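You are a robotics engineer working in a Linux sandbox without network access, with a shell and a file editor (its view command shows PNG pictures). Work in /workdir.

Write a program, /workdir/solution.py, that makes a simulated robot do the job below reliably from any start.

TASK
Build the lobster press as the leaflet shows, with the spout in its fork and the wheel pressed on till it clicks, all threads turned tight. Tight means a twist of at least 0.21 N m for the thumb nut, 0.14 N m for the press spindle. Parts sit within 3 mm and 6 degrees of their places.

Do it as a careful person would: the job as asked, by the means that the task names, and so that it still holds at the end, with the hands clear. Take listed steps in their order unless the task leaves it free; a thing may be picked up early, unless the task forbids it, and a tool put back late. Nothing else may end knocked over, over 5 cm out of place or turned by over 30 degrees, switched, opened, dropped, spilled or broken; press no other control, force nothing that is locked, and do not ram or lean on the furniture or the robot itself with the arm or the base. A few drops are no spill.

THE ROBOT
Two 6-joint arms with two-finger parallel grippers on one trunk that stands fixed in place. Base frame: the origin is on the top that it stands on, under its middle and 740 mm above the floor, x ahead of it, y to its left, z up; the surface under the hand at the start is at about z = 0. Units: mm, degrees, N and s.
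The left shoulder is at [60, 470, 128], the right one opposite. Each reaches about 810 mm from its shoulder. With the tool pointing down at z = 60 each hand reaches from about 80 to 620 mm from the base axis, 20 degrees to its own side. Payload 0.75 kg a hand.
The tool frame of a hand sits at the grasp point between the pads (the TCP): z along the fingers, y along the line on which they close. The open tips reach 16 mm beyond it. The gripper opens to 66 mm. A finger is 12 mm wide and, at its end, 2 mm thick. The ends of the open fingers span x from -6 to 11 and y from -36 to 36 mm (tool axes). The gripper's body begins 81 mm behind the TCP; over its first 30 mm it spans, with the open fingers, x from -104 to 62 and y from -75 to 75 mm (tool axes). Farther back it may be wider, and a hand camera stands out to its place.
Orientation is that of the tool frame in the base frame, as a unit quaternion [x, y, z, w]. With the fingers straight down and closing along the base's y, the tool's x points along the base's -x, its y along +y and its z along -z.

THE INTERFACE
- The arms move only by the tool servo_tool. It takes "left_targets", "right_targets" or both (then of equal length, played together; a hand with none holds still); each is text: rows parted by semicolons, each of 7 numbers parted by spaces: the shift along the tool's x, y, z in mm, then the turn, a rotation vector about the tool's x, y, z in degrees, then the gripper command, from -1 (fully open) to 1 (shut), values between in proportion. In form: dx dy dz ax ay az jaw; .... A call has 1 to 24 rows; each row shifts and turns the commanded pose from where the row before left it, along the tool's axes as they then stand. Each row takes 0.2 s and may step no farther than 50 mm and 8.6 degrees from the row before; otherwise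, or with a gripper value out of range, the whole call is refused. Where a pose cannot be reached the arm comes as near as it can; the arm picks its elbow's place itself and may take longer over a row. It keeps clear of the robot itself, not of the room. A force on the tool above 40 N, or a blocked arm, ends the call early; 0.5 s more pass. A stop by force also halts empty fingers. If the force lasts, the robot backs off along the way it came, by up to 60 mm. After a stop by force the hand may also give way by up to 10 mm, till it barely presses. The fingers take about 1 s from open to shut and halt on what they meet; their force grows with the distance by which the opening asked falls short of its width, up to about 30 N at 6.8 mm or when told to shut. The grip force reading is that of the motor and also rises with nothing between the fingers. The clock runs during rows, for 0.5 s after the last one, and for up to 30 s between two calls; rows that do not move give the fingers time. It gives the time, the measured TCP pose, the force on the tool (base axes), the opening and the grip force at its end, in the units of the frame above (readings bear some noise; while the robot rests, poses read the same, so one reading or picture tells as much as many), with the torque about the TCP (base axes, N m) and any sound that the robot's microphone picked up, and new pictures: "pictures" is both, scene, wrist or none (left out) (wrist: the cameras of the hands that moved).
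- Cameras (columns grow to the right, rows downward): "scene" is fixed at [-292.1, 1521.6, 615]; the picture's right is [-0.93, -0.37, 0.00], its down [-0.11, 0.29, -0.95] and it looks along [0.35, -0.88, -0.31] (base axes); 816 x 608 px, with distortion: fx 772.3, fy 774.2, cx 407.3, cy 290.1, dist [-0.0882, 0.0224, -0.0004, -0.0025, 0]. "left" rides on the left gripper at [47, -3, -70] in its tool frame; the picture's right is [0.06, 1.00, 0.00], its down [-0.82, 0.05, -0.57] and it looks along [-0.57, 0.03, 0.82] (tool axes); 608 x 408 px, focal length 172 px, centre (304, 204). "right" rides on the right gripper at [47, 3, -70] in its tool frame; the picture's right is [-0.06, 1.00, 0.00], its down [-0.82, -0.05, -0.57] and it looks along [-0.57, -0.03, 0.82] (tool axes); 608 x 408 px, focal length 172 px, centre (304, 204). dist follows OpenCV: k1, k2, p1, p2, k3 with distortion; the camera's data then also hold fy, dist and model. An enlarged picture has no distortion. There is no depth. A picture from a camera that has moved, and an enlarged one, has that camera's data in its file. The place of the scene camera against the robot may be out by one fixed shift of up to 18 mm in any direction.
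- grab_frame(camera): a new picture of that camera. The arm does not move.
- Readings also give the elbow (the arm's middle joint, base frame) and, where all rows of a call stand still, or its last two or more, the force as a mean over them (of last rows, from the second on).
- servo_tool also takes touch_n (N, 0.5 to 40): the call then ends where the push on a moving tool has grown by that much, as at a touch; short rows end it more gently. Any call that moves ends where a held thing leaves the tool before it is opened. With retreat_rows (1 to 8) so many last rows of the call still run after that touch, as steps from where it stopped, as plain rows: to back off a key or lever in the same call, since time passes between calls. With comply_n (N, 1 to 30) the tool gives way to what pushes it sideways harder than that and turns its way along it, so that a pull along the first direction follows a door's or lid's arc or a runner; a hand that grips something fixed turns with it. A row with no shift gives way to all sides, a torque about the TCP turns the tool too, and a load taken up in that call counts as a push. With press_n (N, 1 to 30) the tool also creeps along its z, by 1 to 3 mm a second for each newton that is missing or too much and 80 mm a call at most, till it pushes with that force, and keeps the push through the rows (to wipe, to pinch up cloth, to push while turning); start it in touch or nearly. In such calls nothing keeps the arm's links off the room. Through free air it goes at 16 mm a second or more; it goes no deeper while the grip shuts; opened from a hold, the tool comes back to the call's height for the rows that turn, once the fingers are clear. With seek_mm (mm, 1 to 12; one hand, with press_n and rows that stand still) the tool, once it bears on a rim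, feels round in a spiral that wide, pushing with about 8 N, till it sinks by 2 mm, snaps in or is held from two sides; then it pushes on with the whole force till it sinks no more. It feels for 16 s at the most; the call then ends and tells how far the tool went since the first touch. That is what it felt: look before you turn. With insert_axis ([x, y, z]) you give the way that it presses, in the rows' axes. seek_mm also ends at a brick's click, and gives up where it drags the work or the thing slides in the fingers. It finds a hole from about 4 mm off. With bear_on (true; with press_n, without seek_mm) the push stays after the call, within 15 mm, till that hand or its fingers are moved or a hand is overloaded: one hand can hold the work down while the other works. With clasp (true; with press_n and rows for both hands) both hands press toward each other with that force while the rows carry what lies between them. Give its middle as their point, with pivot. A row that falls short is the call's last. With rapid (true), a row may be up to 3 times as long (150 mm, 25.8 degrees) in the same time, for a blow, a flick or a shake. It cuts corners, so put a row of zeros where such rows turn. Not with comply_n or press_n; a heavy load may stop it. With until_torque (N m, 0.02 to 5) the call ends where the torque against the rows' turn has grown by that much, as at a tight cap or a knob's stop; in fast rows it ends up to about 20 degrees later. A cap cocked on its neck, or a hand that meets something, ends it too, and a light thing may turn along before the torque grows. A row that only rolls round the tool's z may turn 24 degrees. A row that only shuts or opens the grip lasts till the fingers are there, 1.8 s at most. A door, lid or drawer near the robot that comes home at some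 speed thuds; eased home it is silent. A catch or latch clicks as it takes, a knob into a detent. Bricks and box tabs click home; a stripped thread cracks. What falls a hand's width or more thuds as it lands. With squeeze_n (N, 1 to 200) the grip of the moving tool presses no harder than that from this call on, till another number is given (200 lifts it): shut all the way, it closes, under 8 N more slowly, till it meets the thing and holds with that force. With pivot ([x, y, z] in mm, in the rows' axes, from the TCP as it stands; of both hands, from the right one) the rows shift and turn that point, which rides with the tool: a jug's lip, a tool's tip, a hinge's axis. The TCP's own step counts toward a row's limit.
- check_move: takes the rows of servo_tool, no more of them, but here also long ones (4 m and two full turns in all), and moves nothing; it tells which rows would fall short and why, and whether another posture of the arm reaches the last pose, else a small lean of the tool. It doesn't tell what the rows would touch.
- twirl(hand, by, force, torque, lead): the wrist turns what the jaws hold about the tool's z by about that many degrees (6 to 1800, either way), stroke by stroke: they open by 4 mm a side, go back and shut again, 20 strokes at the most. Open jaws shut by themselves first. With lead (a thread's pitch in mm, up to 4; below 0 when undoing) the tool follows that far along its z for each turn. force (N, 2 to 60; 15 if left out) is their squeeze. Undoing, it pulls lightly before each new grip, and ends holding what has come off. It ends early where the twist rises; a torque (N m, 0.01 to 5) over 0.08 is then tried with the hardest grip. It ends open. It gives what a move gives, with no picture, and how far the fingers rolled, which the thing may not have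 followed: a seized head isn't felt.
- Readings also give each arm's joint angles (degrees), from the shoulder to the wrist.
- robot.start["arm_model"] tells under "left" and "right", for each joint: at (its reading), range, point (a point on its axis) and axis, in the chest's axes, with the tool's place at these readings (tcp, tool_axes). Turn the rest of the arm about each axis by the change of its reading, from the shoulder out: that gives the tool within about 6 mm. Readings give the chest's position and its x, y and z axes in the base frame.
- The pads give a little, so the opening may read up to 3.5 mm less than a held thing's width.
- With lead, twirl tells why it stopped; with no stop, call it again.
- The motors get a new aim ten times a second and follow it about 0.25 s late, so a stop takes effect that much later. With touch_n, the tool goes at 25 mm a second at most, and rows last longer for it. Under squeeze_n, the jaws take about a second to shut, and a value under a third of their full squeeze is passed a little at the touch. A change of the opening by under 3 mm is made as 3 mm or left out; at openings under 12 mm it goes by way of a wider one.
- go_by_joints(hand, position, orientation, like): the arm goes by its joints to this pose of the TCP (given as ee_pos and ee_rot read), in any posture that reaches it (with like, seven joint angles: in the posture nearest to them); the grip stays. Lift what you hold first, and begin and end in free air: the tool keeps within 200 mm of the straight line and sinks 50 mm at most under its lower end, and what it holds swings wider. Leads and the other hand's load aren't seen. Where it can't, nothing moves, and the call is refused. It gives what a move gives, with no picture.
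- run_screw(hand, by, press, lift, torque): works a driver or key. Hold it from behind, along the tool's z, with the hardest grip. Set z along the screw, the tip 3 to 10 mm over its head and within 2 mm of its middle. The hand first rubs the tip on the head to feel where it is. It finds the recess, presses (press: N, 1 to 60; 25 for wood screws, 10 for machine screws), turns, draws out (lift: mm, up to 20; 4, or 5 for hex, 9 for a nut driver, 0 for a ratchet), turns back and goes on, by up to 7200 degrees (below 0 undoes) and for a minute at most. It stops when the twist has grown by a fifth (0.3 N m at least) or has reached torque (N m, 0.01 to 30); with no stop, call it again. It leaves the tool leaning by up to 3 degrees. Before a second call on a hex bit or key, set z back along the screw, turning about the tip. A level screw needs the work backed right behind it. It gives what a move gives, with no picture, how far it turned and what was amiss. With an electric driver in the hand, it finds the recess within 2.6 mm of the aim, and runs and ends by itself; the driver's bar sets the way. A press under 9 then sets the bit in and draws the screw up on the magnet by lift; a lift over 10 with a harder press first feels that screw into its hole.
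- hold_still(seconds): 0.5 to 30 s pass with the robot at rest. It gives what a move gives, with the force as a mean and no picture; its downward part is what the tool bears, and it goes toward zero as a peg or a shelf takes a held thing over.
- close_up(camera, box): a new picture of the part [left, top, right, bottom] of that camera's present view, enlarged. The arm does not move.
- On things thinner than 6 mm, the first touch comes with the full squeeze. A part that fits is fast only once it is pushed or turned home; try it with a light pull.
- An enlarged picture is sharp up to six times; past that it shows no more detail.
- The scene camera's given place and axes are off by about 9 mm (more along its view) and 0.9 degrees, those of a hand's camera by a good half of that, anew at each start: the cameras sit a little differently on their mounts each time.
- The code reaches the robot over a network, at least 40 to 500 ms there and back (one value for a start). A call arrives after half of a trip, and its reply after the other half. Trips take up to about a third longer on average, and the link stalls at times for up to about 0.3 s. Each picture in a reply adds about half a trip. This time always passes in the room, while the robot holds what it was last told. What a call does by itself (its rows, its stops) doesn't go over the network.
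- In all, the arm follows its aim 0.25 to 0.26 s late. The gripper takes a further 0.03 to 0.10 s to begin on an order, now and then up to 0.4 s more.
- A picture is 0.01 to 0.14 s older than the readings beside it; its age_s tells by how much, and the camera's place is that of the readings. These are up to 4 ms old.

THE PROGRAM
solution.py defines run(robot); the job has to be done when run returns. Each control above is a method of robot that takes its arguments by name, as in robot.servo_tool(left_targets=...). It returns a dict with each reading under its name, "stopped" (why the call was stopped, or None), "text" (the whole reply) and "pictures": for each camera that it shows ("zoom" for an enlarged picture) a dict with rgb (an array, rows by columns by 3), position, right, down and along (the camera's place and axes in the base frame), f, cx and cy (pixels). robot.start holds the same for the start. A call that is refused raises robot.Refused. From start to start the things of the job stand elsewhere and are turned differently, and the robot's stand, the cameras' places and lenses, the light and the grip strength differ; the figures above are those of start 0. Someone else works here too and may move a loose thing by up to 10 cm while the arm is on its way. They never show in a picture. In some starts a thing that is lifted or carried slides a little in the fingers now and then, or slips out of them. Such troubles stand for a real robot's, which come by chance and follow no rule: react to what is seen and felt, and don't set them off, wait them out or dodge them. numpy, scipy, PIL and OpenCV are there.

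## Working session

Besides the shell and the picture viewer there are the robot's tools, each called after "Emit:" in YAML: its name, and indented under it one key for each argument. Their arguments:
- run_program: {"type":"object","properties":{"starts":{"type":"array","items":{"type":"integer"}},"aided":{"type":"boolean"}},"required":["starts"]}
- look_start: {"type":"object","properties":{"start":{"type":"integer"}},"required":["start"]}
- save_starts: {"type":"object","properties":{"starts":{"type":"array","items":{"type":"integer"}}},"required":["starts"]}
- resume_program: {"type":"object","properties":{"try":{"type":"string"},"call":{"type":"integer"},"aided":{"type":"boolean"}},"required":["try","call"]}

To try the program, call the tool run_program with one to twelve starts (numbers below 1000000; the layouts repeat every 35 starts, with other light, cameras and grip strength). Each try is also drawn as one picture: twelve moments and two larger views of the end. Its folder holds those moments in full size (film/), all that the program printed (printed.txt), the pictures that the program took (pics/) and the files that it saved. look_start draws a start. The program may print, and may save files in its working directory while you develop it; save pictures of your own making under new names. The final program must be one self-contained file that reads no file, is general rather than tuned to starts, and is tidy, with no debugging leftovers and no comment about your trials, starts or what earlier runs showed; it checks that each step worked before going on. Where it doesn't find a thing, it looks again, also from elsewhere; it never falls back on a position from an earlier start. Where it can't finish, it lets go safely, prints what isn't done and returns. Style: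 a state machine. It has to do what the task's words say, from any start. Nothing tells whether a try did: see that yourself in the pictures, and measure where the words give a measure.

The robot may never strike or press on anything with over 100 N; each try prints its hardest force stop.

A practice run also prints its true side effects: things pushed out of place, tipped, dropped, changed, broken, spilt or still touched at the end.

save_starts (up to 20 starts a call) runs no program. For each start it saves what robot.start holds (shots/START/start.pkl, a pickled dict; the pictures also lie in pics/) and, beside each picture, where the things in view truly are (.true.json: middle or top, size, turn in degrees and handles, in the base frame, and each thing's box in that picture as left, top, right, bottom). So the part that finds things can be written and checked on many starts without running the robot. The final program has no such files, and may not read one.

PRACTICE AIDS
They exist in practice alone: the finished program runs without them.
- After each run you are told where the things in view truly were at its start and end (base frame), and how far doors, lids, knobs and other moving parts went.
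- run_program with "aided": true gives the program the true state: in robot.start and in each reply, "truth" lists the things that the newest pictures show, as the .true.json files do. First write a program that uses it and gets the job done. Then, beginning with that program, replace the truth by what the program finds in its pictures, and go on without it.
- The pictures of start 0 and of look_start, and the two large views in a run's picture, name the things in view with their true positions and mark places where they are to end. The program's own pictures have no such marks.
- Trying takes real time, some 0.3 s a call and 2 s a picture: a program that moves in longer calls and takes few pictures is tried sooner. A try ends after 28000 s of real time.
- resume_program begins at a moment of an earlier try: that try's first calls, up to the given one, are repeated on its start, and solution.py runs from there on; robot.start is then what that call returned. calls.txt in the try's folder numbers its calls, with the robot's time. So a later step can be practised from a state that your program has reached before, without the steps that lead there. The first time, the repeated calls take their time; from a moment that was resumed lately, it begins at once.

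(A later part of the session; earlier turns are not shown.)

```bash
cd /workdir/dev; cat e_room.py f_calib.py
```

```text
from d_parts import *


# ------------------------------------------------------------------ keeping clear

def hand_balls(width):
    """Balls (x, y, z, radius in tool axes) that together hold the hand."""
    finger = [(14, (1, 4, 7), 1.7), (9, (0, 4, 7.5), 2.3), (2, (-2.5, 3, 8.5), 3.4), (-7, (-4, 3, 9), 5),
              (-19, (-7, 2, 10), 6.8), (-33, (-10, 2, 13), 8.5), (-50, (-14, 3, 20), 11), (-68, (-14, 2, 18), 12)]
    balls = [(x, side * (width / 2 + 0.1 * (16 - z) + r - 0.4), z, r)
             for side in (-1, 1) for z, xs, r in finger for x in xs]
    balls += [(x, y, -95, 19) for x in (-14, 14) for y in (-60, -36, -12, 12, 36, 60)]
    balls += [(x, 0, -116, 29) for x in (-78, -50)] + [(-93, y, z, 14) for y in (-14, 14) for z in (-103, -129)]
    balls += [(51, 0, -73, 14), (38, 0, -80, 14)] + [(0, 0, z, 42) for z in (-135, -168, -200)]
    return np.array(balls)


def arm_balls(arm):
    """A few large balls, in the room's axes, that together hold an arm's forearm and hand."""
    elbow, wrist, tool = arm.linkage.chain(arm.joints)
    hand = np.array([(0, 0, -25, 55), (0, 0, -90, 85), (-65, 0, -115, 50), (0, 0, -160, 55)])
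    return np.vstack([np.c_[apply(tool, hand[:, :3]), hand[:, 3]], np.c_[np.linspace(wrist, elbow, 6), [50] * 6]])


AMPLE = 12.0
SWERVES = [np.zeros(3)] + [reach * level(a) for reach in (20, 45) for a in range(0, 360, 60)]
UNSEEN = Thing(Kind("unseen", [], [cuboid((130, 600), (-400, 450), (0, ROD_TOP)),
                                   cuboid((590, 700), (-400, 450), (0, 270))]), np.eye(4))


class Room:
    """The things on the counter, those still to be found, the hand's poses at mishaps, and ways for the arms."""

    def __init__(self, arms):
        stands = [drum(75, 0, 150, *arm.linkage.shoulder[:2]) for arm in arms] + [drum(50, 0, 400, 10)]
        walls = [cuboid((730, 760), (-600, 600), (0, 700)), cuboid((-100, 740), (-625, -595), (0, 700))]
        self.arms, self.things = arms, [Thing(Kind("room", [], stands + walls), np.eye(4)), UNSEEN]
        self.missing, self.mishaps = [], []

    @property
    def safe_height(self):
        """How high a hand has to be to pass over whatever is still to be found."""
        return max((thing.kind.corners[:, 2].max() + 45 for thing in self.missing), default=0.0)

    def but(self, *skip):
        return [thing for thing in self.things if thing not in skip]

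    def stand(self, thing):
        """Sets a flat-footed thing upright on what bears it, if its pose is nearly that; tells whether it is."""
        foot = thing.middle * [1, 1, 0]
        floor = TRAY_FLOOR * any(t.kind in (TRAY, DRAINER) and t.distance(foot) < 0.5 for t in self.things)
        T = upright((0, 0, floor), heading(thing.T[:3, 0]))
        T = shifted(T, foot - apply(T, thing.kind.middle) * [1, 1, 0])
        shift, degrees = apart(T, thing.T)
        standing = thing.kind in STANDING and shift < 9 and degrees < (20 if thing.kind is NUT else 7)
        thing.T = T if standing else thing.T
        return standing

    def lose(self, thing):
        if thing in self.things:
            self.things.remove(thing)
            self.missing.append(thing)

    def gaps(self, arm, joints, width=None, skip=(), load=None):
        """For each posture, how far each ball of the arm and each point of a load (in tool axes) is from everything."""
        elbow, wrist, tool = arm.linkage.chain(joints)
        balls = hand_balls(arm.width if width is None else width)
        if load is not None:
            balls = np.vstack([balls, np.c_[load, np.zeros(len(load))]])
        points = balls[:, :3] @ np.swapaxes(tool[:, :3, :3], 1, 2) + tool[:, None, :3, 3]
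        forearm = wrist[:, None] + np.linspace(0.15, 1, 6)[:, None] * (elbow - wrist)[:, None]
        corner = arm.linkage.shoulder + arm.linkage.upper * (spun(2, joints[:, 0]) @ spun(1, joints[:, 1]))[..., 2]
        points, radii = np.concatenate([points, forearm, corner[:, None]], 1), np.r_[balls[:, 3], [38] * 6, 22]
        gaps = np.minimum(points[..., 2] - radii, 40)
        radii = np.broadcast_to(radii, gaps.shape)
        for thing in self.things:
            near = ((points + radii[..., None] > thing.bounds[0] - 40)
                    & (points - radii[..., None] < thing.bounds[1] + 40)).all(-1)
            if thing not in skip and near.any():
                gaps[near] = np.minimum(gaps[near], thing.distance(points[near]) - radii[near])
        for other in self.arms:
            if other is not arm and other not in skip and np.abs(points[..., 1] - other.tool[1, 3]).min() < 280:
                for *centre, radius in arm_balls(other):
                    gaps = np.minimum(gaps, np.linalg.norm(points - centre, axis=-1) - radii - radius)
        return gaps

    def clearance(self, arm, joints, width=None, skip=(), load=None):
        return self.gaps(arm, joints, width, skip, load).min(1)

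    def margin(self, arm, joints):
        """The least clearance of the arm and its load over these postures."""
        skip, load = ((arm.load.thing,), apply(arm.load.T, arm.load.thing.kind.skin)) if arm.load else ((), None)
        return self.clearance(arm, joints, None, skip, load).min()

    def climb(self, arm, T, height):
        """The margin and joint angles of a way from a pose up to a height, which swerves if it has to."""
        linkage, best = arm.linkage, (-np.inf, None)
        enough = min(self.margin(arm, linkage.solve(T[None])) - 1.5, AMPLE)
        for swerve in SWERVES:
            knee = raised(linkage, shifted(T, swerve), min(height, T[2, 3] + 45))
            path = linkage.solve(np.vstack([between(T, knee), between(knee, raised(linkage, knee, height))]))
            best = max(best, (self.margin(arm, path[::2]), path), key=lambda option: option[0])
            if best[0] >= enough:
                return AMPLE, best[1]
        return best

    def way(self, arm, T):
        """Joint angles for a way to this pose: up, across and down, as low as keeps well clear."""
        ends, best = (arm.tool, T), (-np.inf, -np.inf, None)
        for height in np.arange(np.clip(min(E[2, 3] for E in ends), self.safe_height, 439), 440, 35):
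            (rising, up), (sinking, down) = (self.climb(arm, E, height) for E in ends)
            across = np.linspace(up[-1], down[-1], int(np.abs(down[-1] - up[-1]).max() / 0.02) + 2)
            path, clear = np.vstack([up, across, down[::-1], arm.linkage.solve(T)]), self.margin(arm, across[::2])
            if np.abs(np.diff(path, axis=0)).max() < 0.5:
                best = max(best, (min(rising, clear, sinking), clear, path), key=lambda option: option[:2])
            if best[0] >= 4 and best[1] >= 2 * AMPLE:
                break
        if best[0] < 4:
            raise Trouble(f"the {arm.name} arm finds no clear way")
        return best[2]

    def travel(self, arm, T):
        arm.follow(self.way(arm, T), 36.0 if arm.load else 46.0)

    def park(self, arm):
        """Takes an arm to its own side, high above the counter."""
        rest = pose(arm.linkage.shoulder * [1, 0.95, 0] + [290, 0, 280], facing(0))
        if apart(arm.tool, rest)[0] > 30:
            self.travel(arm, rest)

    def use(self, arm):
        """Makes room for an arm."""
        for other in self.arms:
            if other is not arm:
                self.park(other)

    def vantage(self, arm, point, distance, yaw=0.0, lean=10.0, roll=0.0):
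        """A free pose, as like the given one as can be, from which the camera sees the point beyond the fingers.

        The yaw counts from the line between the arm's shoulder and the point.
        """
        outward = heading(point - arm.linkage.shoulder)
        options = [(y, t, r, d) for y in (0, -20, 20, -45, 45) for t in (0, 10, -10, 22, 35, 50)
                   for r in (0, -30, 30) for d in (0, 40, 90)]
        axes = np.array([facing(outward + yaw + y, lean + t) @ about(UP, roll + r) for y, t, r, _ in options])
        poses = np.array([pose(point - R @ (arm.mount[:3, 3] + UP * (distance + option[3])), R)
                          for R, option in zip(axes, options)])
        joints = arm.linkage.solve(poses)
        cost = arm.linkage.strain(joints) + (np.abs(options) / [60, 30, 90, 80]).sum(1)
        for k in np.argsort(cost)[:np.isfinite(cost).sum()]:
            if poses[k, 2, 3] > self.safe_height and self.clearance(arm, joints[k:k + 1], None, self.arms)[0] > 30:
                return poses[k]
        return None

    def watch(self, arm, point, area, *posture):
        """Takes the camera to a vantage; gives a list with its picture of the area, empty if there is no such place."""
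        T = self.vantage(arm, point, *posture)
        if T is None:
            return []
        self.use(arm)
        self.travel(arm, T)
        return [arm.look(area)]


def raised(linkage, T, height):
    """The pose lifted to at least this height, and drawn toward the shoulder as far as the reach asks."""
    rise = max(height - T[2, 3], 0.0)
    wrist = T[:3, 3] - linkage.hand * T[:3, 2] - linkage.shoulder
    reach = max(0.96 * (linkage.upper + linkage.fore), np.linalg.norm(wrist))
    beyond = np.hypot(*wrist[:2]) - np.sqrt(max(reach ** 2 - (wrist[2] + rise) ** 2, 150.0 ** 2))
    return shifted(T, UP * rise - level(heading(wrist)) * max(beyond, 0.0))
from e_room import *


# ------------------------------------------------------------------ calibration

def brass(view, points):
    """How yellow the picture is at these points."""
    red, green, blue = view.sample(view.tone, view.pixels(points)[None])[0].T
    return float(np.mean(np.minimum(red, green + 0.15) - blue))


def rotated(R, information, pull):
    """Information and pull about a nudge, in other axes."""
    both = np.kron(np.eye(2), R)
    return both @ information @ both.T, both @ pull


class Calibration:
    """Finds the joints' offsets and the cameras' mounts from pictures of the fingers and of the press base."""

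    OFFSETS = np.radians([1.5, 0.8, 0.8, 2.0, 2.0, 2.0])
    POSTURES = [(400, 0, 20, 0), (330, 55, 32, -45), (330, -55, 32, 45), (350, 0, 50, 0), (310, 0, 12, 150),
                (310, 0, 20, -100)]

    def __init__(self, room, base):
        self.room, self.arms, self.base, self.views, self.mounts = room, room.arms, base, [], {}

    def run(self):
        """Looks at the base with each hand from many sides, and checks that all the pictures agree."""
        for arm in self.arms:
            arm.offsets = np.zeros(6)
            arm.go(lifted(arm.tool, max(0.0, 270 - arm.tool[2, 3])))
            self.find_mount(arm, arm.look())
        for arm in self.arms:
            for posture in self.POSTURES:
                point = self.base.T[:3, 3] + 40 * UP
                area = self.base.skin if self.views else around(point, 190, 190)
                for view in self.room.watch(arm, point, area, *posture):
                    if self.views:
                        self.add(view, 44, range(-8, 9, 4))
                    else:
                        self.add(view, 150, range(0, 180, 6))
            if sum(view.arm is arm for view in self.views) < 4:
                raise Trouble(f"the {arm.name} camera does not find the base")
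        self.polish()
        if any(view.share < 0.4 or apart(view.camera @ view.base, self.base.T)[0] > 4.5 for view in self.views):
            raise Trouble("the pictures of the base do not agree")

    def find_mount(self, arm, view):
        """Sets the camera's mount by where the fingers show in its picture."""
        view.camera, view.screens = arm.told_mount, []
        shifts = np.array(box(*[np.arange(-18, 18.1, 2)] * 3))
        model = finger_edges(arm.width)
        start = pose(shifts[sweep(view, model, np.eye(4), shifts, 2).argmax()])
        fit = refine([view], model, start, belief(6, 0.5), expected=np.eye(4))
        if fit.share < 0.5:
            raise Trouble(f"the {arm.name} camera does not show the fingers")
        arm.mount = inverse(fit.T) @ arm.told_mount
        self.mounts[arm] = inverse(fit.T), 0.3 * fit.information + belief(6, 0.5)

    def add(self, view, reach, yaws):
        """Looks for the base in a new view, so far round its supposed place, and uses the view if it shows."""
        poses = [self.base.T @ upright((0, 0, 0), yaw) for yaw in yaws]
        step = 4 if reach < 60 else 8
        fit = search(view, BASE.model, poses, lattice(reach, step), step, belief(12, 3), keep=3 if reach < 60 else 6)
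        if fit.share < 0.5 or fit.count < 100:
            return
        prongs = np.array([(x, -56, 40) for x in (-10.5, 10.5)])
        turned = fit.T @ upright((0, 0, 0), 180)
        if not self.views and brass(view, apply(turned, prongs)) > brass(view, apply(fit.T, prongs)):
            fit = refine([view], BASE.model, turned, belief(12, 3), spreads=(3, 2, 1.5, 1.2))
        if not self.views:
            self.base.T = upright(fit.T[:3, 3] * [1, 1, 0], heading(fit.T[:3, 0]))
        self.record(view, fit)
        self.views.append(view)
        self.solve()

    def record(self, view, fit):
        """Keeps the base's pose before the camera, and how sure it is, given the camera's own small jitter."""
        view.base = inverse(view.camera) @ fit.T
        information, pull = rotated(view.camera[:3, :3].T, 0.25 * fit.information, 0.25 * fit.pull)
        arm = np.eye(6)
        arm[:3, 3:] = np.cross(view.base[:3, 3], np.eye(3))
        damping = np.linalg.inv(np.eye(6) + information @ arm @ np.linalg.inv(belief(0.3, 0.06)) @ arm.T)
        view.information, view.pull, view.share = damping @ information, damping @ pull, fit.share

    def polish(self):
        """Measures all views again from the present solution."""
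        for spreads in ((4, 2.5, 1.5, 1.2), (2, 1.2)):
            for view in self.views:
                self.record(view, refine([view], BASE.model, self.base.T, belief(3, 0.7), spreads=spreads))
            self.solve()

    def solve(self):
        for _ in range(4):
            size = 12 * len(self.arms) + 3
            H, g = np.diag(np.full(size, 1e-6)), np.zeros(size)
            for i, arm in enumerate(self.arms):
                joints, mount = slice(12 * i, 12 * i + 6), slice(12 * i + 6, 12 * i + 12)
                found, information = self.mounts[arm]
                H[joints, joints] += np.diag(self.OFFSETS ** -2)
                g[joints] -= arm.offsets * self.OFFSETS ** -2
                H[mount, mount] += information
                g[mount] += information @ gap(arm.mount @ inverse(arm.told_mount), found)
            for view in self.views:
                i = self.arms.index(view.arm)
                columns = np.r_[12 * i:12 * i + 12, size - 3:size]
                miss = self.miss(view, np.zeros(15))
                J = np.column_stack([self.miss(view, d) - miss for d in 1e-5 * np.eye(15)]) / 1e-5
                H[np.ix_(columns, columns)] += J.T @ view.information @ J
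                g[columns] += J.T @ (view.pull - view.information @ miss)
            d = np.linalg.solve(H, g)
            for i, arm in enumerate(self.arms):
                arm.offsets, arm.mount, base = self.changed(arm, np.r_[d[12 * i:12 * i + 12], d[-3:]])
            self.base.T = base
        for view in self.views:
            view.arm.place(view)

    def changed(self, arm, d):
        mount = nudged(arm.mount @ inverse(arm.told_mount), d[6:12]) @ arm.told_mount
        return arm.offsets + d[:6], mount, nudged(self.base.T, np.r_[d[12:14], 0, 0, 0, d[14]])

    def miss(self, view, d):
        offsets, mount, base = self.changed(view.arm, d)
        return gap(view.base, inverse(view.arm.linkage.forward(view.read + offsets) @ mount) @ base)
```

```bash
cd /workdir/dev; cat g_find.py h_grip.py
```

```text
from f_calib import *


# ------------------------------------------------------------------ finding things

SURE, CLEAR, FAINT = 0.45, 0.33, 0.22
LAID_OUT = {SPINDLE: (0, 92)}
FALLEN = {SPINDLE: (0, 92), COLUMN: (0, 90), NUT: (0, 90)}


def screens(things):
    return [(thing.kind.model, thing.T) for thing in things]


def grade(views, kind, T, others):
    """How well the pictures bear out a thing at this pose, by its edges and its colour: from 0 to 1."""
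    clear, colours, whole = [], [], 1
    for view in views:
        _, _, pixels, normals = view.outline(kind.model, T, screens(others))
        own = ~view.explained[pixels[:, 1].astype(int), pixels[:, 0].astype(int)]
        pixels, normals = pixels[own], normals[own]
        if len(pixels) > 3:
            strength = view.contrast(pixels, normals, 7)
            edge, beside = strength[:, 6:9].max(1), strength[:, [0, 1, 2, 3, 4, 10, 11, 12, 13, 14]].mean(1)
            clear.append(np.maximum(edge - 0.8 * beside - 0.01, 0) / (edge + 0.03))
            inside = view.sample(view.tone, (pixels - 2.5 * normals)[None])[0]
            colours.append(inside[:, 0] - inside[:, 2])
            whole = max(whole, len(view.outline(kind.model, T, whole=True)[0]))
    if not clear:
        return 0.0
    clear, colours = np.concatenate(clear), np.concatenate(colours)
    fitting = np.mean((colours > kind.warmth[0]) & (colours < kind.warmth[1]))
    return float(clear.sum() / max(len(clear), 0.6 * whole) * min(fitting / 0.7, 1))


def candidates(view, kind, rests, region, step):
    """Scores and poses at which the picture's edges suggest the thing, the best two for each tile and rest."""
    low, high = region[:, :2].min(0), region[:, :2].max(0)
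    counts = np.ceil((high - low) / max(140.0, 1.5 * kind.size)).astype(int)
    size = (high - low) / counts
    shifts = lattice(size.max() / 2, step)
    shifts = shifts[(np.abs(shifts[:, :2]) < size / 2 + step).all(1)]
    found = []
    for index in np.ndindex(*counts):
        centre = np.r_[low + size * (np.array(index) + 0.5), 0]
        seen = shifts[view.inside(view.pixels(centre + shifts + UP * (rests[-1][2, 3] + 10)), -kind.size / 4)]
        for T in rests if len(seen) else ():
            T = shifted(T, centre)
            scores = sweep(view, kind.model, T, seen, step, 80)
            for _ in range(2):
                found.append((scores.max(), shifted(T, seen[scores.argmax()]), view))
                scores = np.where(np.linalg.norm(seen - seen[scores.argmax()], axis=1) < 20, -1, scores)
    return found


def handle_first(view, T):
    """A pot's pose, turned about its axis to where its edges fit and its handle is of brass."""
    def merit(U):
        shine = brass(view, apply(U, [(0, y, 58) for y in (55, 60, 65)]))
        return sweep(view, POT.model, U, np.zeros((1, 3)), 4)[0] + 0.1 * np.clip(shine, 0, 0.9)

    return max((T @ upright((0, 0, 0), yaw) for yaw in range(0, 360, 4)), key=merit)


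def best_first(graded):
    return sorted(graded, key=lambda option: -option[0])


def hunt(views, kind, rests, region, others, prior):
    """Grades and things of this kind, the best first, that rest in one of these ways within a region."""
    def free(T):
        thing = Thing(kind, T)
        return all(other.distance(thing.core) > -4.5 and other.distance(thing.skin).min() > -9 for other in others)

    step = np.clip(kind.size / 16, 4, 10)
    tried, graded = [], []
    for _, T, view in sorted((c for v in views for c in candidates(v, kind, rests, region, step)), key=lambda c: -c[0]):
        if any(np.linalg.norm(gap(T, U) * [1, 1, 1, *[kind.size] * 3]) < 3 * step for U in tried) or not free(T):
            continue
        tried.append(T)
        spreads = np.geomspace(np.clip(step * view.f / view.local(T[:3, 3])[2], 3, 10), 2, 4)
        near = refine([view], kind.model, T, prior, screens(others), spreads).T
        if kind is POT:
            T = near = handle_first(view, near)
        near = refine(views, kind.model, near, prior, screens(others), (5, 3, 2, 1.5), expected=T).T
        if free(near):
            graded.append((grade(views, kind, near, others), Thing(kind, near)))
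        if len(tried) >= (6 if any(mark > SURE for mark, _ in graded) else 20):
            break
    return best_first(graded)


def explain(views, things):
    """Takes the edges of known things out of the search for others."""
    for view in views:
        view.explained |= view.covered(screens(things))


class Lookout:
    """Finds the things on the counter with the hands' cameras."""

    SPOTS = np.array(box((130, 320, 510, 650), range(-450, 510, 190), (0,)), float)
    SIDES = {"left": (310, TRAY, (POT, WHEEL, PLUNGER, BASKET)),
             "right": (-200, DRAINER, (COLUMN, COLUMN, YOKE, NUT, NUT, SPINDLE))}

    def __init__(self, room):
        self.room = room

    def nearest_arm(self, point):
        return min(self.room.arms, key=lambda arm: np.linalg.norm(point - arm.linkage.shoulder))

    def overview(self, arm, yaw):
        """Pictures of an arm's side of the counter, and of the leaflet behind it."""
        def watch(point, area, distance, lean):
            return self.room.watch(arm, point, area, distance, yaw - heading(point - arm.linkage.shoulder), lean)

        y = self.SIDES[arm.name][0]
        points = np.array([(270, y, 10), (410, y, 10), (550, y, 10)], float)
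        views = [view for p, lean in zip(points, (0, 5, 25)) for view in watch(p, around(p, 90, 190), 350, lean)]
        return views, watch(np.array([580, 0.4 * y + 30, 70]), None, 400, 40)

    def survey(self, yaw):
        """Finds the leaflet, the trays and the parts; parts that do not show well stay on the list of the missing."""
        room, flat = self.room, belief(20, 0.1, 8, 0.5)
        pictures = {arm: self.overview(arm, yaw) for arm in room.arms[::-1]}
        facing_us = [upright((0, 0, 0), a) for a in range(-120, -59, 3)]
        found = hunt([view for _, far in pictures.values() for view in far], LEAFLET, facing_us,
                     around((620, 50, 0), 80, 220), [], flat)
        if not found or found[0][0] < CLEAR:
            raise Trouble("the leaflet does not show")
        room.things = room.but(UNSEEN) + [found[0][1]]
        sides = [(*self.SIDES[arm.name], views) for arm, (views, _) in pictures.items()]
        wanted = [[Thing(kind, pose((360, y, 0))) for kind in kinds] for y, _, kinds, _ in sides]
        room.missing = sum(wanted, [])
        for y, tray, _, views in sides:
            explain(views, room.things)
            for mark, thing in hunt(views, tray, tray.rests([0]), around((360, y, 0), 90, 90), [], flat)[:1]:
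                room.things += [thing] if mark > CLEAR else []
                explain(views, room.things[-1:])
        return [(thing, views) for things, (*_, views) in zip(wanted, sides) for thing in things]

    def pick_out(self, thing, views):
        """Looks for a part in the pictures of the survey, and closer where these leave doubt."""
        kind = thing.kind
        prior = belief(10, 1, 10, 2) if kind in STANDING else belief(10, 6, 10, 4)
        region = around(thing.T[:3, 3] + [70, 0, 0], 260, 200)
        found = self.hunt_in(views, kind, region, LAID_OUT.get(kind, [0]), [TRAY_FLOOR], prior)
        if found and found[0][0] > SURE:
            self.accept(thing, found[0][1].T)
        else:
            self.follow_up(thing, found, [])
        if thing in self.room.things:
            explain(views, [thing])

    def accept(self, thing, T):
        thing.T = T
        self.room.stand(thing)
        self.room.missing.remove(thing)
        self.room.things.append(thing)

    def hunt_in(self, views, kind, region, tilts, heights, prior):
        rests = [[lifted(T, z) for z in heights for T in kind.rests([tilt])] for tilt in tilts]
        return best_first(option for alike in rests for option in hunt(views, kind, alike, region, self.room.things, prior))

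    def hunt_near(self, views, kind, point, reach, heights):
        return self.hunt_in(views, kind, around(point, reach, reach), FALLEN.get(kind, [0]), heights, belief(8, 5, 8, 4))

    def pinpoint(self, thing, point, heights):
        """Looks closely from two sides for a missing thing near a point; tells whether it is there."""
        arm, area = self.nearest_arm(point), around(point, thing.kind.size + 35, thing.kind.size + 35)
        views = [view for yaw in (-40, 40) for view in self.room.watch(arm, point, area, 240, yaw, 15)]
        for mark, found in self.hunt_near(views, thing.kind, point, 40, heights)[:1]:
            if mark > CLEAR:
                self.accept(thing, found.T)
        return thing in self.room.things

    def follow_up(self, thing, found, rejected):
        """Looks closely at the two best new leads; tells whether the thing is at one of them."""
        looks = 0
        for mark, lead in found:
            if mark > FAINT and looks < 2 and all(np.linalg.norm(lead.middle - other) > 30 for other in rejected):
                if self.pinpoint(thing, lead.middle, [max(lead.bounds[0][2], 0)]):
                    return True
                rejected.append(lead.middle)
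                looks += 1
        return False

    def find(self, thing, base):
        """Searches the counter for a missing thing, from where it last was outward, and again from another side."""
        last = thing.middle * [1, 1, 0]
        for yaw in (0, 55):
            rejected = []
            for spot in [last, *sorted(self.SPOTS, key=lambda spot: np.linalg.norm(spot - last))]:
                views = self.room.watch(self.nearest_arm(spot), spot, around(spot, 130, 130), 330, yaw)
                explain(views, self.room.things)
                heights = [TRAY_FLOOR, PLATE_TOP] if base.distance(spot) < 120 else [TRAY_FLOOR]
                if self.follow_up(thing, self.hunt_near(views, thing.kind, spot, 130, heights), rejected):
                    return
        raise Trouble(f"the {thing.kind.name} is nowhere to be seen")
from g_find import *


# ------------------------------------------------------------------ choosing grips

PINCH = np.array([3.0, 0.0, 10.0])
BACK_OFF = 70.0
HOVER = 40.0


def pinching(point, R, depth=0.0):
    """The tool's pose with these axes that pinches at a point, reaching `depth` mm further past it."""
    return pose(point - R @ (PINCH - depth * UP), R)


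class Grips:
    """The ways to hold a kind of thing: tool poses in its frame, and how little each is liked."""

    def __init__(self, options, width, opening, turns):
        self.poses, self.costs = (np.array(column) for column in zip(*options))
        self.width, self.opening = width, opening
        self.turns = np.array([upright((0, 0, 0), yaw) for yaw in turns])

    def fits(self, width):
        """Tells whether fingers that are shut to this width have the thing between them."""
        return max(self.width - 5, 0.8) < width < self.width + 3


def rim_grips(radius, height, places, turns):
    options = [(pinching(radius * level(a) + height * UP, facing(a + side, lean)), (lean / 25) ** 2)
               for a in places for side in (-90, 90) for lean in (0, -12, 12, -24, 24)]
    return Grips(options, 3.0, 24.0, turns)


def round_grips(width, heights, leans, turns=range(0, 360, 15), yaws=(0,), opening=None):
    """Grips across a round body; heights and leans map to their costs."""
    options = [(pinching(height * UP, facing(yaw, lean)), heights[height] + leans[lean] + (wrap(2 * yaw) / 120) ** 2)
               for height in heights for lean in leans for yaw in yaws]
    return Grips(options, width, opening or width + 18.0, turns)


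def column_grips():
    """Grips from which the camera sees the column's foot are liked best."""
    seeing = [(85, 35), (85, 45), (70, 40), (70, 50), (70, 58), (55, 65)]
    blind = [(100, lean) for lean in (55, 70, -55, -70)]
    options = [(pinching(h * UP, facing(0, lean)), 3.0 * ((h, lean) in blind)) for h, lean in seeing + blind]
    return Grips(options, 19.0, 37.0, range(0, 360, 15))


def nut_grips():
    """From above, or from the side for a nut that has fallen over."""
    leans = {0: 0, 10: 2, 20: 5, 60: 8, 75: 7, 90: 7}
    options = [(pinching(9 * UP, facing(0, side * lean)) @ pose((2.5, 0, 0)), cost)
               for lean, cost in leans.items() for side in {1, -1 if lean else 1}]
    return Grips(options, 27.2, 40.0, range(0, 360, 15))


def leaning(most, step, scale):
    return {lean: (lean / scale) ** 2 for lean in range(-most, most + 1, step)}


GRIPS = {
    POT: rim_grips(44.5, 42, [a for a in range(0, 360, 15) if abs(a - 90) > 25], (0,)),
    BASKET: rim_grips(40, 75, (0,), range(0, 360, 15)),
    PLUNGER: round_grips(22, {26: 0}, leaning(30, 10, 25)),
    COLUMN: column_grips(),
    YOKE: round_grips(39.6, {11: 0}, leaning(40, 10, 35), (0, 180), range(-45, 46, 15), 56.0),
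    NUT: nut_grips(),
    SPINDLE: round_grips(29.5, {55.5: 0}, leaning(110, 10, 90)),
    WHEEL: round_grips(23.6, {25: 0}, leaning(20, 10, 15), range(0, 360, 30)),
}


class Plan:
    """Which arm takes a thing by which grip (the tool's pose in its frame), and at which pose it is to end."""

    def __init__(self, cost, arm, grip, end):
        self.cost, self.arm, self.grip, self.end, self.direct = cost, arm, grip, end, True


def effort(room, arm, poses, thing, rise):
    """The cost of coming to these tool poses along the fingers and of going so far up from them with the thing."""
    flat = poses.reshape(-1, 4, 4)
    joints = arm.linkage.solve(np.array([flat, backed(flat, BACK_OFF / 2), backed(flat, BACK_OFF), lifted(flat, rise)]))
    cost = arm.linkage.strain(joints).max(0) + arm.linkage.burden(joints[[0, 3]], thing.kind.weight).max(0)
    cost[np.abs(joints - joints[0]).max((0, 2)) > 1.3] = np.inf
    for T in room.mishaps:
        cost += 2.0 * (((flat[:, :3, :3] * T[:3, :3]).sum((1, 2)) > 2.85) & (np.abs(flat - T)[:, :2, 3].max(1) < 40))
    for q, margin in zip(joints, (0.0, 3.0, 6.0)):
        able = np.flatnonzero(np.isfinite(cost))
        if len(able):
            gaps = room.gaps(arm, q[able], GRIPS[thing.kind].opening, (thing, *room.arms)) - margin
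            crowding = 0.25 * (np.maximum(1 - gaps / 10, 0) ** 2).sum(1)
            cost[able] += np.where(gaps.min(1) > 0.7, crowding, np.inf)
    return cost.reshape(poses.shape[:-2])


def plans(room, thing, start, lift, ends, drop):
    """For each arm, the best way to carry a thing from a pose to one of several others, if there is any."""
    grips, found = GRIPS[thing.kind], []
    held = grips.turns[None] @ grips.poses[:, None]
    goals = (np.array(ends)[:, None] @ grips.turns).reshape(-1, 4, 4)
    for arm in room.arms:
        taking = effort(room, arm, start @ held, thing, lift)
        able = np.flatnonzero(np.isfinite(taking).any(1))
        if len(able):
            leaving = effort(room, arm, goals @ grips.poses[able, None], thing, drop + HOVER)
            costs = grips.costs[able] + taking[able].min(1) + leaving.min(1)
            k = costs.argmin()
            turn_in = taking[able[k]].argmin()
            end = goals[leaving[k].argmin()] @ inverse(grips.turns[turn_in])
            found.append(Plan(costs[k], arm, held[able[k], turn_in], end))
    return sorted((plan for plan in found if np.isfinite(plan.cost)), key=lambda plan: plan.cost)


def best_end(room, arm, ends, drop):
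    """Of these poses for the thing in a hand, the one that is easiest to reach as it is held, if there is any."""
    goals = (np.array(ends)[:, None] @ GRIPS[arm.load.thing.kind].turns).reshape(-1, 4, 4)
    costs = effort(room, arm, goals @ inverse(arm.load.T), arm.load.thing, drop + HOVER)
    return goals[costs.argmin()] if np.isfinite(costs.min()) else None


def resting_places(room, thing):
    """Poses on the bare counter between the arms in which the thing may be put down: one list for each place."""
    rests = thing.kind.rests([90 if thing.kind is SPINDLE else 0])
    if thing.kind is POT:
        rests = [upright((0, 0, 0), yaw) @ rests[0] for yaw in range(0, 360, 45)]
    rests, places = rests[::max(len(rests) // 8, 1)], []
    for spot in box(range(150, 460, 20), range(-60, 160, 20), (0,)):
        poses = np.array([shifted(T, spot) for T in rests])
        skins = thing.kind.skin @ np.swapaxes(poses[:, :3, :3], 1, 2) + poses[:, None, :3, 3]
        free = np.min([other.distance(skins).min(1) for other in room.but(thing)], axis=0)
        if free.max() > 18:
            reach = max(np.linalg.norm(spot - arm.linkage.shoulder * [1, 1, 0]) for arm in room.arms)
            places.append((reach - 2.5 * min(free.max(), 60) - 0.8 * min(spot[0], 230), spot, poses[free > 18]))
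    chosen = []
    for _, spot, poses in sorted(places, key=lambda place: place[0]):
        if all(np.linalg.norm(np.subtract(spot, other)) > 35 for other, _ in chosen):
            chosen.append((spot, poses))
    return [poses for _, poses in chosen[:6]]


def route(room, thing, lift, seats, drop, detour):
    """The cost and plan of a thing's next leg: to a seat, or to the counter if that saves more than `detour`."""
    options = [(plan.cost, plan) for plan in plans(room, thing, thing.T, lift, seats, drop)]
    for poses in resting_places(room, thing) if not options or options[0][0] > detour + 1.5 else ():
        for first in plans(room, thing, thing.T, lift, poses, 0)[:1]:
            first.direct = False
            for second in plans(room, thing, first.end, 25, seats, drop)[:1]:
                options.append((max(first.cost, second.cost) + detour, first))
    return min(options, key=lambda option: option[0], default=(np.inf, None))
```

```bash
cd /workdir/dev; cat i_work.py j_screw.py
```

```text
from h_grip import *


# ------------------------------------------------------------------ taking and setting down

class Hold:
    """A thing in the fingers, its pose in the tool's frame, and how often it has come to grief in this grip."""

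    def __init__(self, thing, T):
        self.thing, self.T, self.mishaps = thing, T, 0


class Bench:
    """The press as far as it is built, and the hands' work on it."""

    def __init__(self, room, base):
        self.room, self.base, self.built = room, base, [base]

    def recheck(self, arm, thing):
        """Looks closely at a thing where it is thought to lie, and corrects its pose."""
        view, kind, others = arm.look(thing.surroundings), thing.kind, self.room.but(thing)
        prior = belief(8, 0.3, 6, 0.8) if self.room.stand(thing) else belief(8, 4, 6, 3)
        yaws = (-6, 0, 6) if kind in (POT, YOKE, WHEEL) or thing.tilt > 45 else (0,)
        poses = [pivoted(thing.T, thing.middle, about(UP, yaw)) for yaw in yaws]
        fit = search(view, kind.model, poses, lattice(12, 1.5), 1.5, prior, screens(others))
        if grade([view], kind, fit.T, others) < 0.25:
            raise Trouble(f"the {kind.name} is not where it was")
        thing.T = fit.T

    def reach_for(self, thing, plan):
        """Brings the open hand before a thing; tells whether that lies as the plan has it."""
        arm, planned = plan.arm, thing.T
        self.room.use(arm)
        self.room.travel(arm, backed(thing.T @ plan.grip, BACK_OFF))
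        self.recheck(arm, thing)
        shift, degrees = apart(planned @ plan.grip, thing.T @ plan.grip)
        if shift > 11 or degrees > 12:
            return False
        if apart(arm.tool, backed(thing.T @ plan.grip, BACK_OFF))[0] > 8:
            arm.go(backed(thing.T @ plan.grip, BACK_OFF))
            self.recheck(arm, thing)
        return True

    def take(self, thing, plan, lift):
        """Grips a thing as planned and lifts it."""
        arm, goal, name = plan.arm, thing.T @ plan.grip, thing.kind.name
        arm.grip(GRIPS[thing.kind].opening)
        arm.go(backed(goal, 32))
        arm.settle(backed(goal, 32), 1.5)
        arm.feel(goal, 12, free=True)
        if apart(arm.tool, goal)[0] > 5:
            raise Trouble(f"the fingers met something on their way to the {name}")
        arm.settle(goal, 0.9, PINCH, 3)
        hold = Hold(thing, inverse(arm.tool) @ thing.T)
        arm.grip(0)
        if not GRIPS[thing.kind].fits(arm.width):
            raise Trouble(f"the fingers missed the {name}")
        arm.load, clear = hold, lifted(arm.tool, lift)
        arm.feel(clear, 20, free=True)
        if arm.tool[2, 3] < clear[2, 3] - 12:
            raise Trouble(f"the {name} is stuck")
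        self.inspect(arm)

    def find_in_hand(self, arm, others=()):
        """Finds how the held thing sits in the fingers; gives the share of its edges that show."""
        hold, kind = arm.load, arm.load.thing.kind
        hold.thing.T = arm.tool @ hold.T
        view, best = arm.look(hold.thing.surroundings), None
        for reach, rolls, tips in ((4, range(-6, 7, 3), range(-8, 9, 4)), (15, (-5, 0, 5), range(-35, 36, 5))):
            end_on = kind is NUT and angle(hold.T[:3, 2], -UP) < 30
            turns = [np.eye(3)] if end_on else [turn(np.radians([a, b, 0])) for a in rolls for b in tips]
            poses = [view.tool @ pivoted(hold.T, PINCH, R) for R in turns]
            step = max(1.0, reach / 8)
            fit = search(view, kind.model, poses, lattice(reach, step, view.tool[:3, 0], view.tool[:3, 2]), 1.5 * step,
                         belief(3, 0.5 if end_on else 4), screens(others))
            if best is None or fit.share > best.share + 0.1:
                best = fit
            if best.share > 0.6:
                break
        if best.share > 0.4:
            hold.T, hold.thing.T = inverse(view.tool) @ best.T, best.T
        return best.share

    def inspect(self, arm):
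        if not GRIPS[arm.load.thing.kind].fits(arm.width) or self.find_in_hand(arm) <= 0.4:
            raise Trouble(f"the {arm.load.thing.kind.name} does not show in the fingers")

    def register(self, view, point, thing, guides):
        """The shift from where the press is known to where the picture shows it, about a point."""
        centre = pose(point)
        hiding = screens([thing, *(other for other in self.built if other not in guides)])
        fit = search(view, Group(guides, centre), [centre], lattice(6, 1.5), 1.5, belief(2, 0.1, 0.5, 0.7), hiding)
        if fit.count < 35:
            return np.eye(4)
        if fit.share < 0.35:
            raise Trouble("the press does not show where it stood")
        return fit.T @ inverse(centre)

    def guides(self, everything=False):
        """The parts of the press to go by; those stacked in the middle have some play."""
        return [thing for thing in self.built if everything or thing.kind not in STACKED]

    def sight(self, arm, end, drop):
        """Looks at the place where the held thing is to enter; gives the hand's pose for its end, as seen."""
        hold, kind = arm.load, arm.load.thing.kind
        hover = lifted(end @ inverse(hold.T), drop + HOVER)
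        if kind is COLUMN:
            ahead, side = level(heading(hover[:3, 2])), hover[:3, 1] * [1, 1, 0]
            beside = [shifted(hover, -20 * UP - 22 * ahead + 26 * s * side) for s in (-1, 1)]
            joints = arm.linkage.solve(np.array(beside))
            cost = arm.linkage.strain(joints) + arm.linkage.burden(joints, kind.weight)
            cost += [0 if self.room.margin(arm, q[None]) > 8 else np.inf for q in joints]
            hover = beside[cost.argmin()] if np.isfinite(cost.min()) else hover
        arm.settle(hover, 4.0)
        mouth = apply(lifted(end, drop), kind.corners * [1, 1, 0] + around(0, 24, 24, 24))
        view = arm.look(mouth)
        hold.thing.T = view.tool @ hold.T
        return self.register(view, mouth.mean(0), hold.thing, self.guides(kind in STACKED)) @ end @ inverse(hold.T)

    def lower(self, arm, goal, drop):
        """Lets the held thing down from over its opening; gives how far above its goal the hand has ended."""
        def left():
            return arm.tool[2, 3] - goal[2, 3]

        for height, touch in ((drop - 9, 9), (4, 15)):
            if 2 < height < left() - 2:
                arm.feel(lifted(goal, height), touch)
                if left() > height + 3.5:
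                    return left()
        if arm.load.thing.kind in STACKED:
            arm.settle(lifted(goal, 4), 0.7, arm.load.T[:3, 3], 3)
        arm.feel(lifted(goal, -3), 8)
        return left()

    def insert(self, arm, end, drop):
        """Lowers the held thing from over its place onto its seat, `drop` mm from where it begins to enter."""
        hold, kind = arm.load, arm.load.thing.kind
        goal = self.sight(arm, end, drop)
        seat, origin = goal @ hold.T, hold.T[:3, 3]
        arm.go(lifted(goal, drop + 7))
        arm.settle(lifted(goal, drop + 7), 0.6, origin, 6)
        left = self.lower(arm, goal, drop)
        if left > min(3.0, 0.35 * drop):
            arm.press(8, 3, seek_mm=6, insert_axis=[float(v) for v in -arm.tool[2, :3]])
            goal = shifted(goal, (apply(arm.tool, origin) - apply(goal, origin)) * [1, 1, 0])
            left = self.lower(arm, goal, drop)
        if left > 3.0:
            raise Trouble(f"the {kind.name} does not go down onto its seat")
        if kind in (*STACKED, COLUMN, YOKE) and self.find_in_hand(arm, self.built) > 0.55:
            if hold.thing.T[2, 3] > seat[2, 3] + 4.5 or hold.thing.tilt > 5:
                raise Trouble(f"the {kind.name} has given way in the fingers")

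    def press_home(self, arm):
        """Presses the held thing down till it clicks."""
        for force in (20, 26, 30, 30):
            if not arm.clicks:
                arm.press(force, 8)
        if not arm.clicks:
            raise Trouble(f"the {arm.load.thing.kind.name} does not click")

    def put_down(self, arm, end):
        """Sets the held thing on the counter."""
        self.room.travel(arm, lifted(end @ inverse(arm.load.T), HOVER))
        self.find_in_hand(arm)
        goal = end @ inverse(arm.load.T)
        arm.go(lifted(goal, 12))
        arm.settle(lifted(goal, 12), 3.0)
        arm.feel(lifted(goal, -7), 5)
        thing = arm.load.thing
        self.release(arm)
        thing.T = shifted(end, (thing.middle - apply(end, thing.kind.middle)) * [1, 1, 0])

    def release(self, arm):
        """Opens the fingers and draws them back."""
        opening = GRIPS[arm.load.thing.kind].opening
        arm.let_go()
        arm.grip(opening)
        arm.go(backed(arm.tool, BACK_OFF), 20)
        arm.grip(66)

    def retreat(self, arm):
        """Draws a hand out of a tight place: up with what it still holds, or else open and back along its fingers."""
        while arm.load and GRIPS[arm.load.thing.kind].fits(arm.width):
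            thing, height = arm.load.thing, arm.tool[2, 3]
            thing.T = arm.tool @ arm.load.T
            if min(thing.bounds[0][2], *(other.distance(thing.skin).min() for other in self.room.but(thing))) > 14:
                return
            arm.feel(lifted(arm.tool, 25), 16)
            if arm.tool[2, 3] < height + 5:
                break
        arm.let_go()
        if arm.jaw > -1:
            if arm.jaw == 1:
                arm.grip(min(arm.width + 16, 66))
            arm.feel(backed(arm.tool, 55), 20)
            arm.grip(66)

    def shows_seated(self, view, thing):
        """Tells whether the picture has the thing where it belongs on the press."""
        seat = self.register(view, thing.middle, thing, self.guides()) @ thing.T
        fit = search(view, thing.kind.model, [seat], lattice(5, 1), 1.5, belief(3, 1, 3, 0.7), screens(self.built))
        shift, degrees = apart(seat, fit.T)
        return shift < 3 and degrees < 5 and grade([view], thing.kind, fit.T, self.built) > 0.25

    def follow_press(self, arm):
        """Looks with an empty hand whether the press still stands where it stood, and where it has gone if not."""
        group, point = Group(self.guides(), self.base.T), self.base.T[:3, 3] + 60 * UP
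        stack = screens(thing for thing in self.built if thing.kind in STACKED)
        for reach, yaw in ((12, 0), (112, 45), (112, -45)):
            poses = [self.base.T @ upright((0, 0, 0), a) for a in range(-reach // 3, reach // 3 + 1, 4)]
            for view in self.room.watch(arm, point, around(point, 110 + reach, 110 + reach), 380, yaw, 25):
                step = 3 if reach < 20 else 8
                fit = search(view, group, poses, lattice(reach, step), step, belief(12, 0.1, 5, 0.7),
                             stack if reach < 20 else (), keep=6)
                if fit.share > 0.45 and fit.count > 100:
                    if max(apart(self.base.T, fit.T)) > 2:
                        move = upright(fit.T[:3, 3] * [1, 1, 0], heading(fit.T[:3, 0])) @ inverse(self.base.T)
                        for thing in self.built:
                            thing.T = move @ thing.T
                    return
        raise Trouble("the press is nowhere to be seen")
from i_work import *


# ------------------------------------------------------------------ threads

class Thread:
    """A screwed part's pitch, travel and height of grip (mm); the twist that will do and that aimed at (N m)."""

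    def __init__(self, pitch, travel, grip, enough, twist):
        self.pitch, self.travel, self.grip, self.enough, self.twist = pitch, travel, grip, enough, twist


THREADS = {NUT: Thread(1.5, 9.0, 13.0, 0.27, 0.33), SPINDLE: Thread(4.0, 12.0, 60.0, 0.2, 0.25)}
NOTCH = 4
ROUND = np.array([upright((0, 0, 0), -a) for a in range(0, 720, NOTCH)])


class Screwing:
    """A screwed part on its way down its thread, and the strokes of a hand that turns it clockwise.

    A hand's place is given by its grip (its pose in the part's frame) and a heading round the part's axis.
    """

    def __init__(self, room, thing):
        self.room, self.thing, self.thread, self.turned = room, thing, THREADS[thing.kind], 0.0
        self.arm, self.grip, self.axis, self.at = None, None, None, 0.0

    def left(self, further=0.0):
        """How far the part has yet to sink, now or after a further turn."""
        return max(self.thread.travel - self.thread.pitch * (self.turned + further) / 360, 0.0)

    def pose(self, heading, further=0.0):
        return lifted(self.axis, self.left(further) - self.thread.travel) @ upright((0, 0, 0), -heading) @ self.grip

    @property
    def twist(self):
        along = self.arm.tool[:3, 2]
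        return float(self.arm.torque @ along / along[2])

    def arcs(self, arm, grip):
        """For each heading of a grip, how far the hand can turn clockwise from there."""
        poses = self.axis @ ROUND @ grip
        joints = arm.linkage.solve(np.array([poses, lifted(poses, -self.thread.travel)]))
        able = arm.linkage.strain(joints).max(0) + arm.linkage.burden(joints[0], 0) < 0.5
        skip = (self.thing, *self.room.arms)
        able &= self.room.clearance(arm, joints[0], GRIPS[self.thing.kind].opening, skip) > 0.5
        able = able[1:] & able[:-1] & (np.abs(np.diff(joints[0], axis=0)).max(1) < 0.35)
        spans = np.zeros(len(ROUND))
        for k in np.flatnonzero(able)[::-1]:
            spans[k] = spans[k + 1] + NOTCH
        return spans

    def longest_strokes(self):
        """The arm, grip, and first and last heading of the strokes that are longest for the least lean."""
        options = [(np.inf, None)]
        for arm in self.room.arms:
            for lean in (0, -8, 8, -15, 15, -22, 22, -28, 28):
                grip = pinching(self.thread.grip * UP, facing(0, lean)) @ pose((2.5, 0, 0))
                spans = self.arcs(arm, grip)
                first, span = NOTCH * spans.argmax(), spans.max()
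                if span > 30:
                    entry = backed(self.axis @ upright((0, 0, 0), -first - span / 2) @ grip, 45)
                    cost = 200 / span + abs(lean) / 15 + arm.linkage.strain(arm.linkage.solve(entry))
                    options.append((cost, (arm, grip, first, first + span)))
        strokes = min(options, key=lambda option: option[0])[1]
        if strokes is None:
            raise Trouble(f"neither hand can turn the {self.thing.kind.name}")
        return strokes

    def swing(self, to, **options):
        """Moves the hand round the axis to a heading, with the part if it is shut; tells whether it was stopped."""
        shut = self.arm.jaw == 1
        headings = np.linspace(self.at, to, int(abs(to - self.at) / 3) + 2)[1:]
        poses = np.array([self.pose(a, shut * (a - self.at)) for a in headings])
        stopped = self.arm.follow(self.arm.linkage.solve(poses), free=not shut, **options)
        if stopped:
            to = headings[np.argmin([apart(T, self.arm.tool)[1] for T in poses])]
        self.turned, self.at = self.turned + shut * (to - self.at), to
        if shut:
            self.centre()
        return stopped

    def centre(self):
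        """Shut fingers hold the axis midway between them."""
        tool = self.arm.tool
        across = tool[:3, 1] * [1, 1, 0]
        self.axis = shifted(self.axis, across * (across @ (tool[:3, 3] - self.pose(self.at)[:3, 3])))

    def start(self, arm, seat):
        """Turns the part onto its thread with the hand that has brought it, if that can roll, and lets go."""
        self.arm, self.axis = arm, upright((*(arm.tool @ arm.load.T)[:2, 3], seat[2, 3]))
        self.grip, self.at, span = inverse(self.axis) @ arm.tool, 0.0, 0.0
        if angle(arm.tool[:3, 2], -UP) < 30:
            span = self.arcs(arm, self.grip)[0]
        if span > 8:
            self.swing(span, until_torque=0.13)
        arm.let_go()
        arm.grip(GRIPS[self.thing.kind].opening)
        self.withdraw(0.0)

    def withdraw(self, heading):
        if abs(heading - self.at) > 1:
            self.swing(heading, until_torque=0.2)
        self.arm.go(backed(self.arm.tool, 45), 20)
        self.arm.grip(66)

    def regrip(self, heading):
        grips, name = GRIPS[self.thing.kind], self.thing.kind.name
        if self.arm.jaw == 1:
            self.arm.grip(grips.opening)
        if self.swing(heading, until_torque=0.2):
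            raise Trouble(f"the open fingers met something beside the {name}")
        self.arm.settle(self.pose(heading), 1.0, PINCH, 3)
        self.arm.grip(0)
        if not grips.fits(self.arm.width):
            raise Trouble(f"the fingers missed the {name}")
        self.centre()

    def nip(self, last):
        """Turns on in small steps while the part resists; gives the greatest twist."""
        peak = 0.0
        for step in range(22):
            if peak > self.thread.twist or self.at > last - 3 or (step > 9 and peak < 0.12):
                break
            self.swing(self.at + 3)
            peak = max(peak, self.twist)
        return peak

    def tighten(self, seat):
        """Turns the part from its seat on the thread till it resists with enough twist in two grips running."""
        self.axis = seat
        self.arm, self.grip, first, last = self.longest_strokes()
        self.at = (first + last) / 2
        self.room.use(self.arm)
        self.room.travel(self.arm, backed(self.pose(self.at), 45))
        self.arm.grip(GRIPS[self.thing.kind].opening)
        self.arm.settle(backed(self.pose(self.at), 45), 1.5)
        self.arm.feel(self.pose(self.at), 12, free=True)
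        if apart(self.arm.tool, self.pose(self.at))[0] > 5:
            raise Trouble(f"the fingers met something on their way to the {self.thing.kind.name}")
        snug, firm, limit = self.left() < 0.5, 0, self.turned + 360 * (self.left() / self.thread.pitch + 3)
        while firm < 2:
            if self.turned > limit:
                raise Trouble(f"the {self.thing.kind.name} does not come tight")
            self.regrip(first)
            if snug or self.swing(last, until_torque=0.13) or self.twist > 0.12:
                peak = self.nip(last)
                snug, firm = peak > 0.12 or self.at > last - 3, (firm + 1) * (peak > self.thread.enough)
        self.arm.grip(GRIPS[self.thing.kind].opening)
        self.withdraw((first + last) / 2)
```

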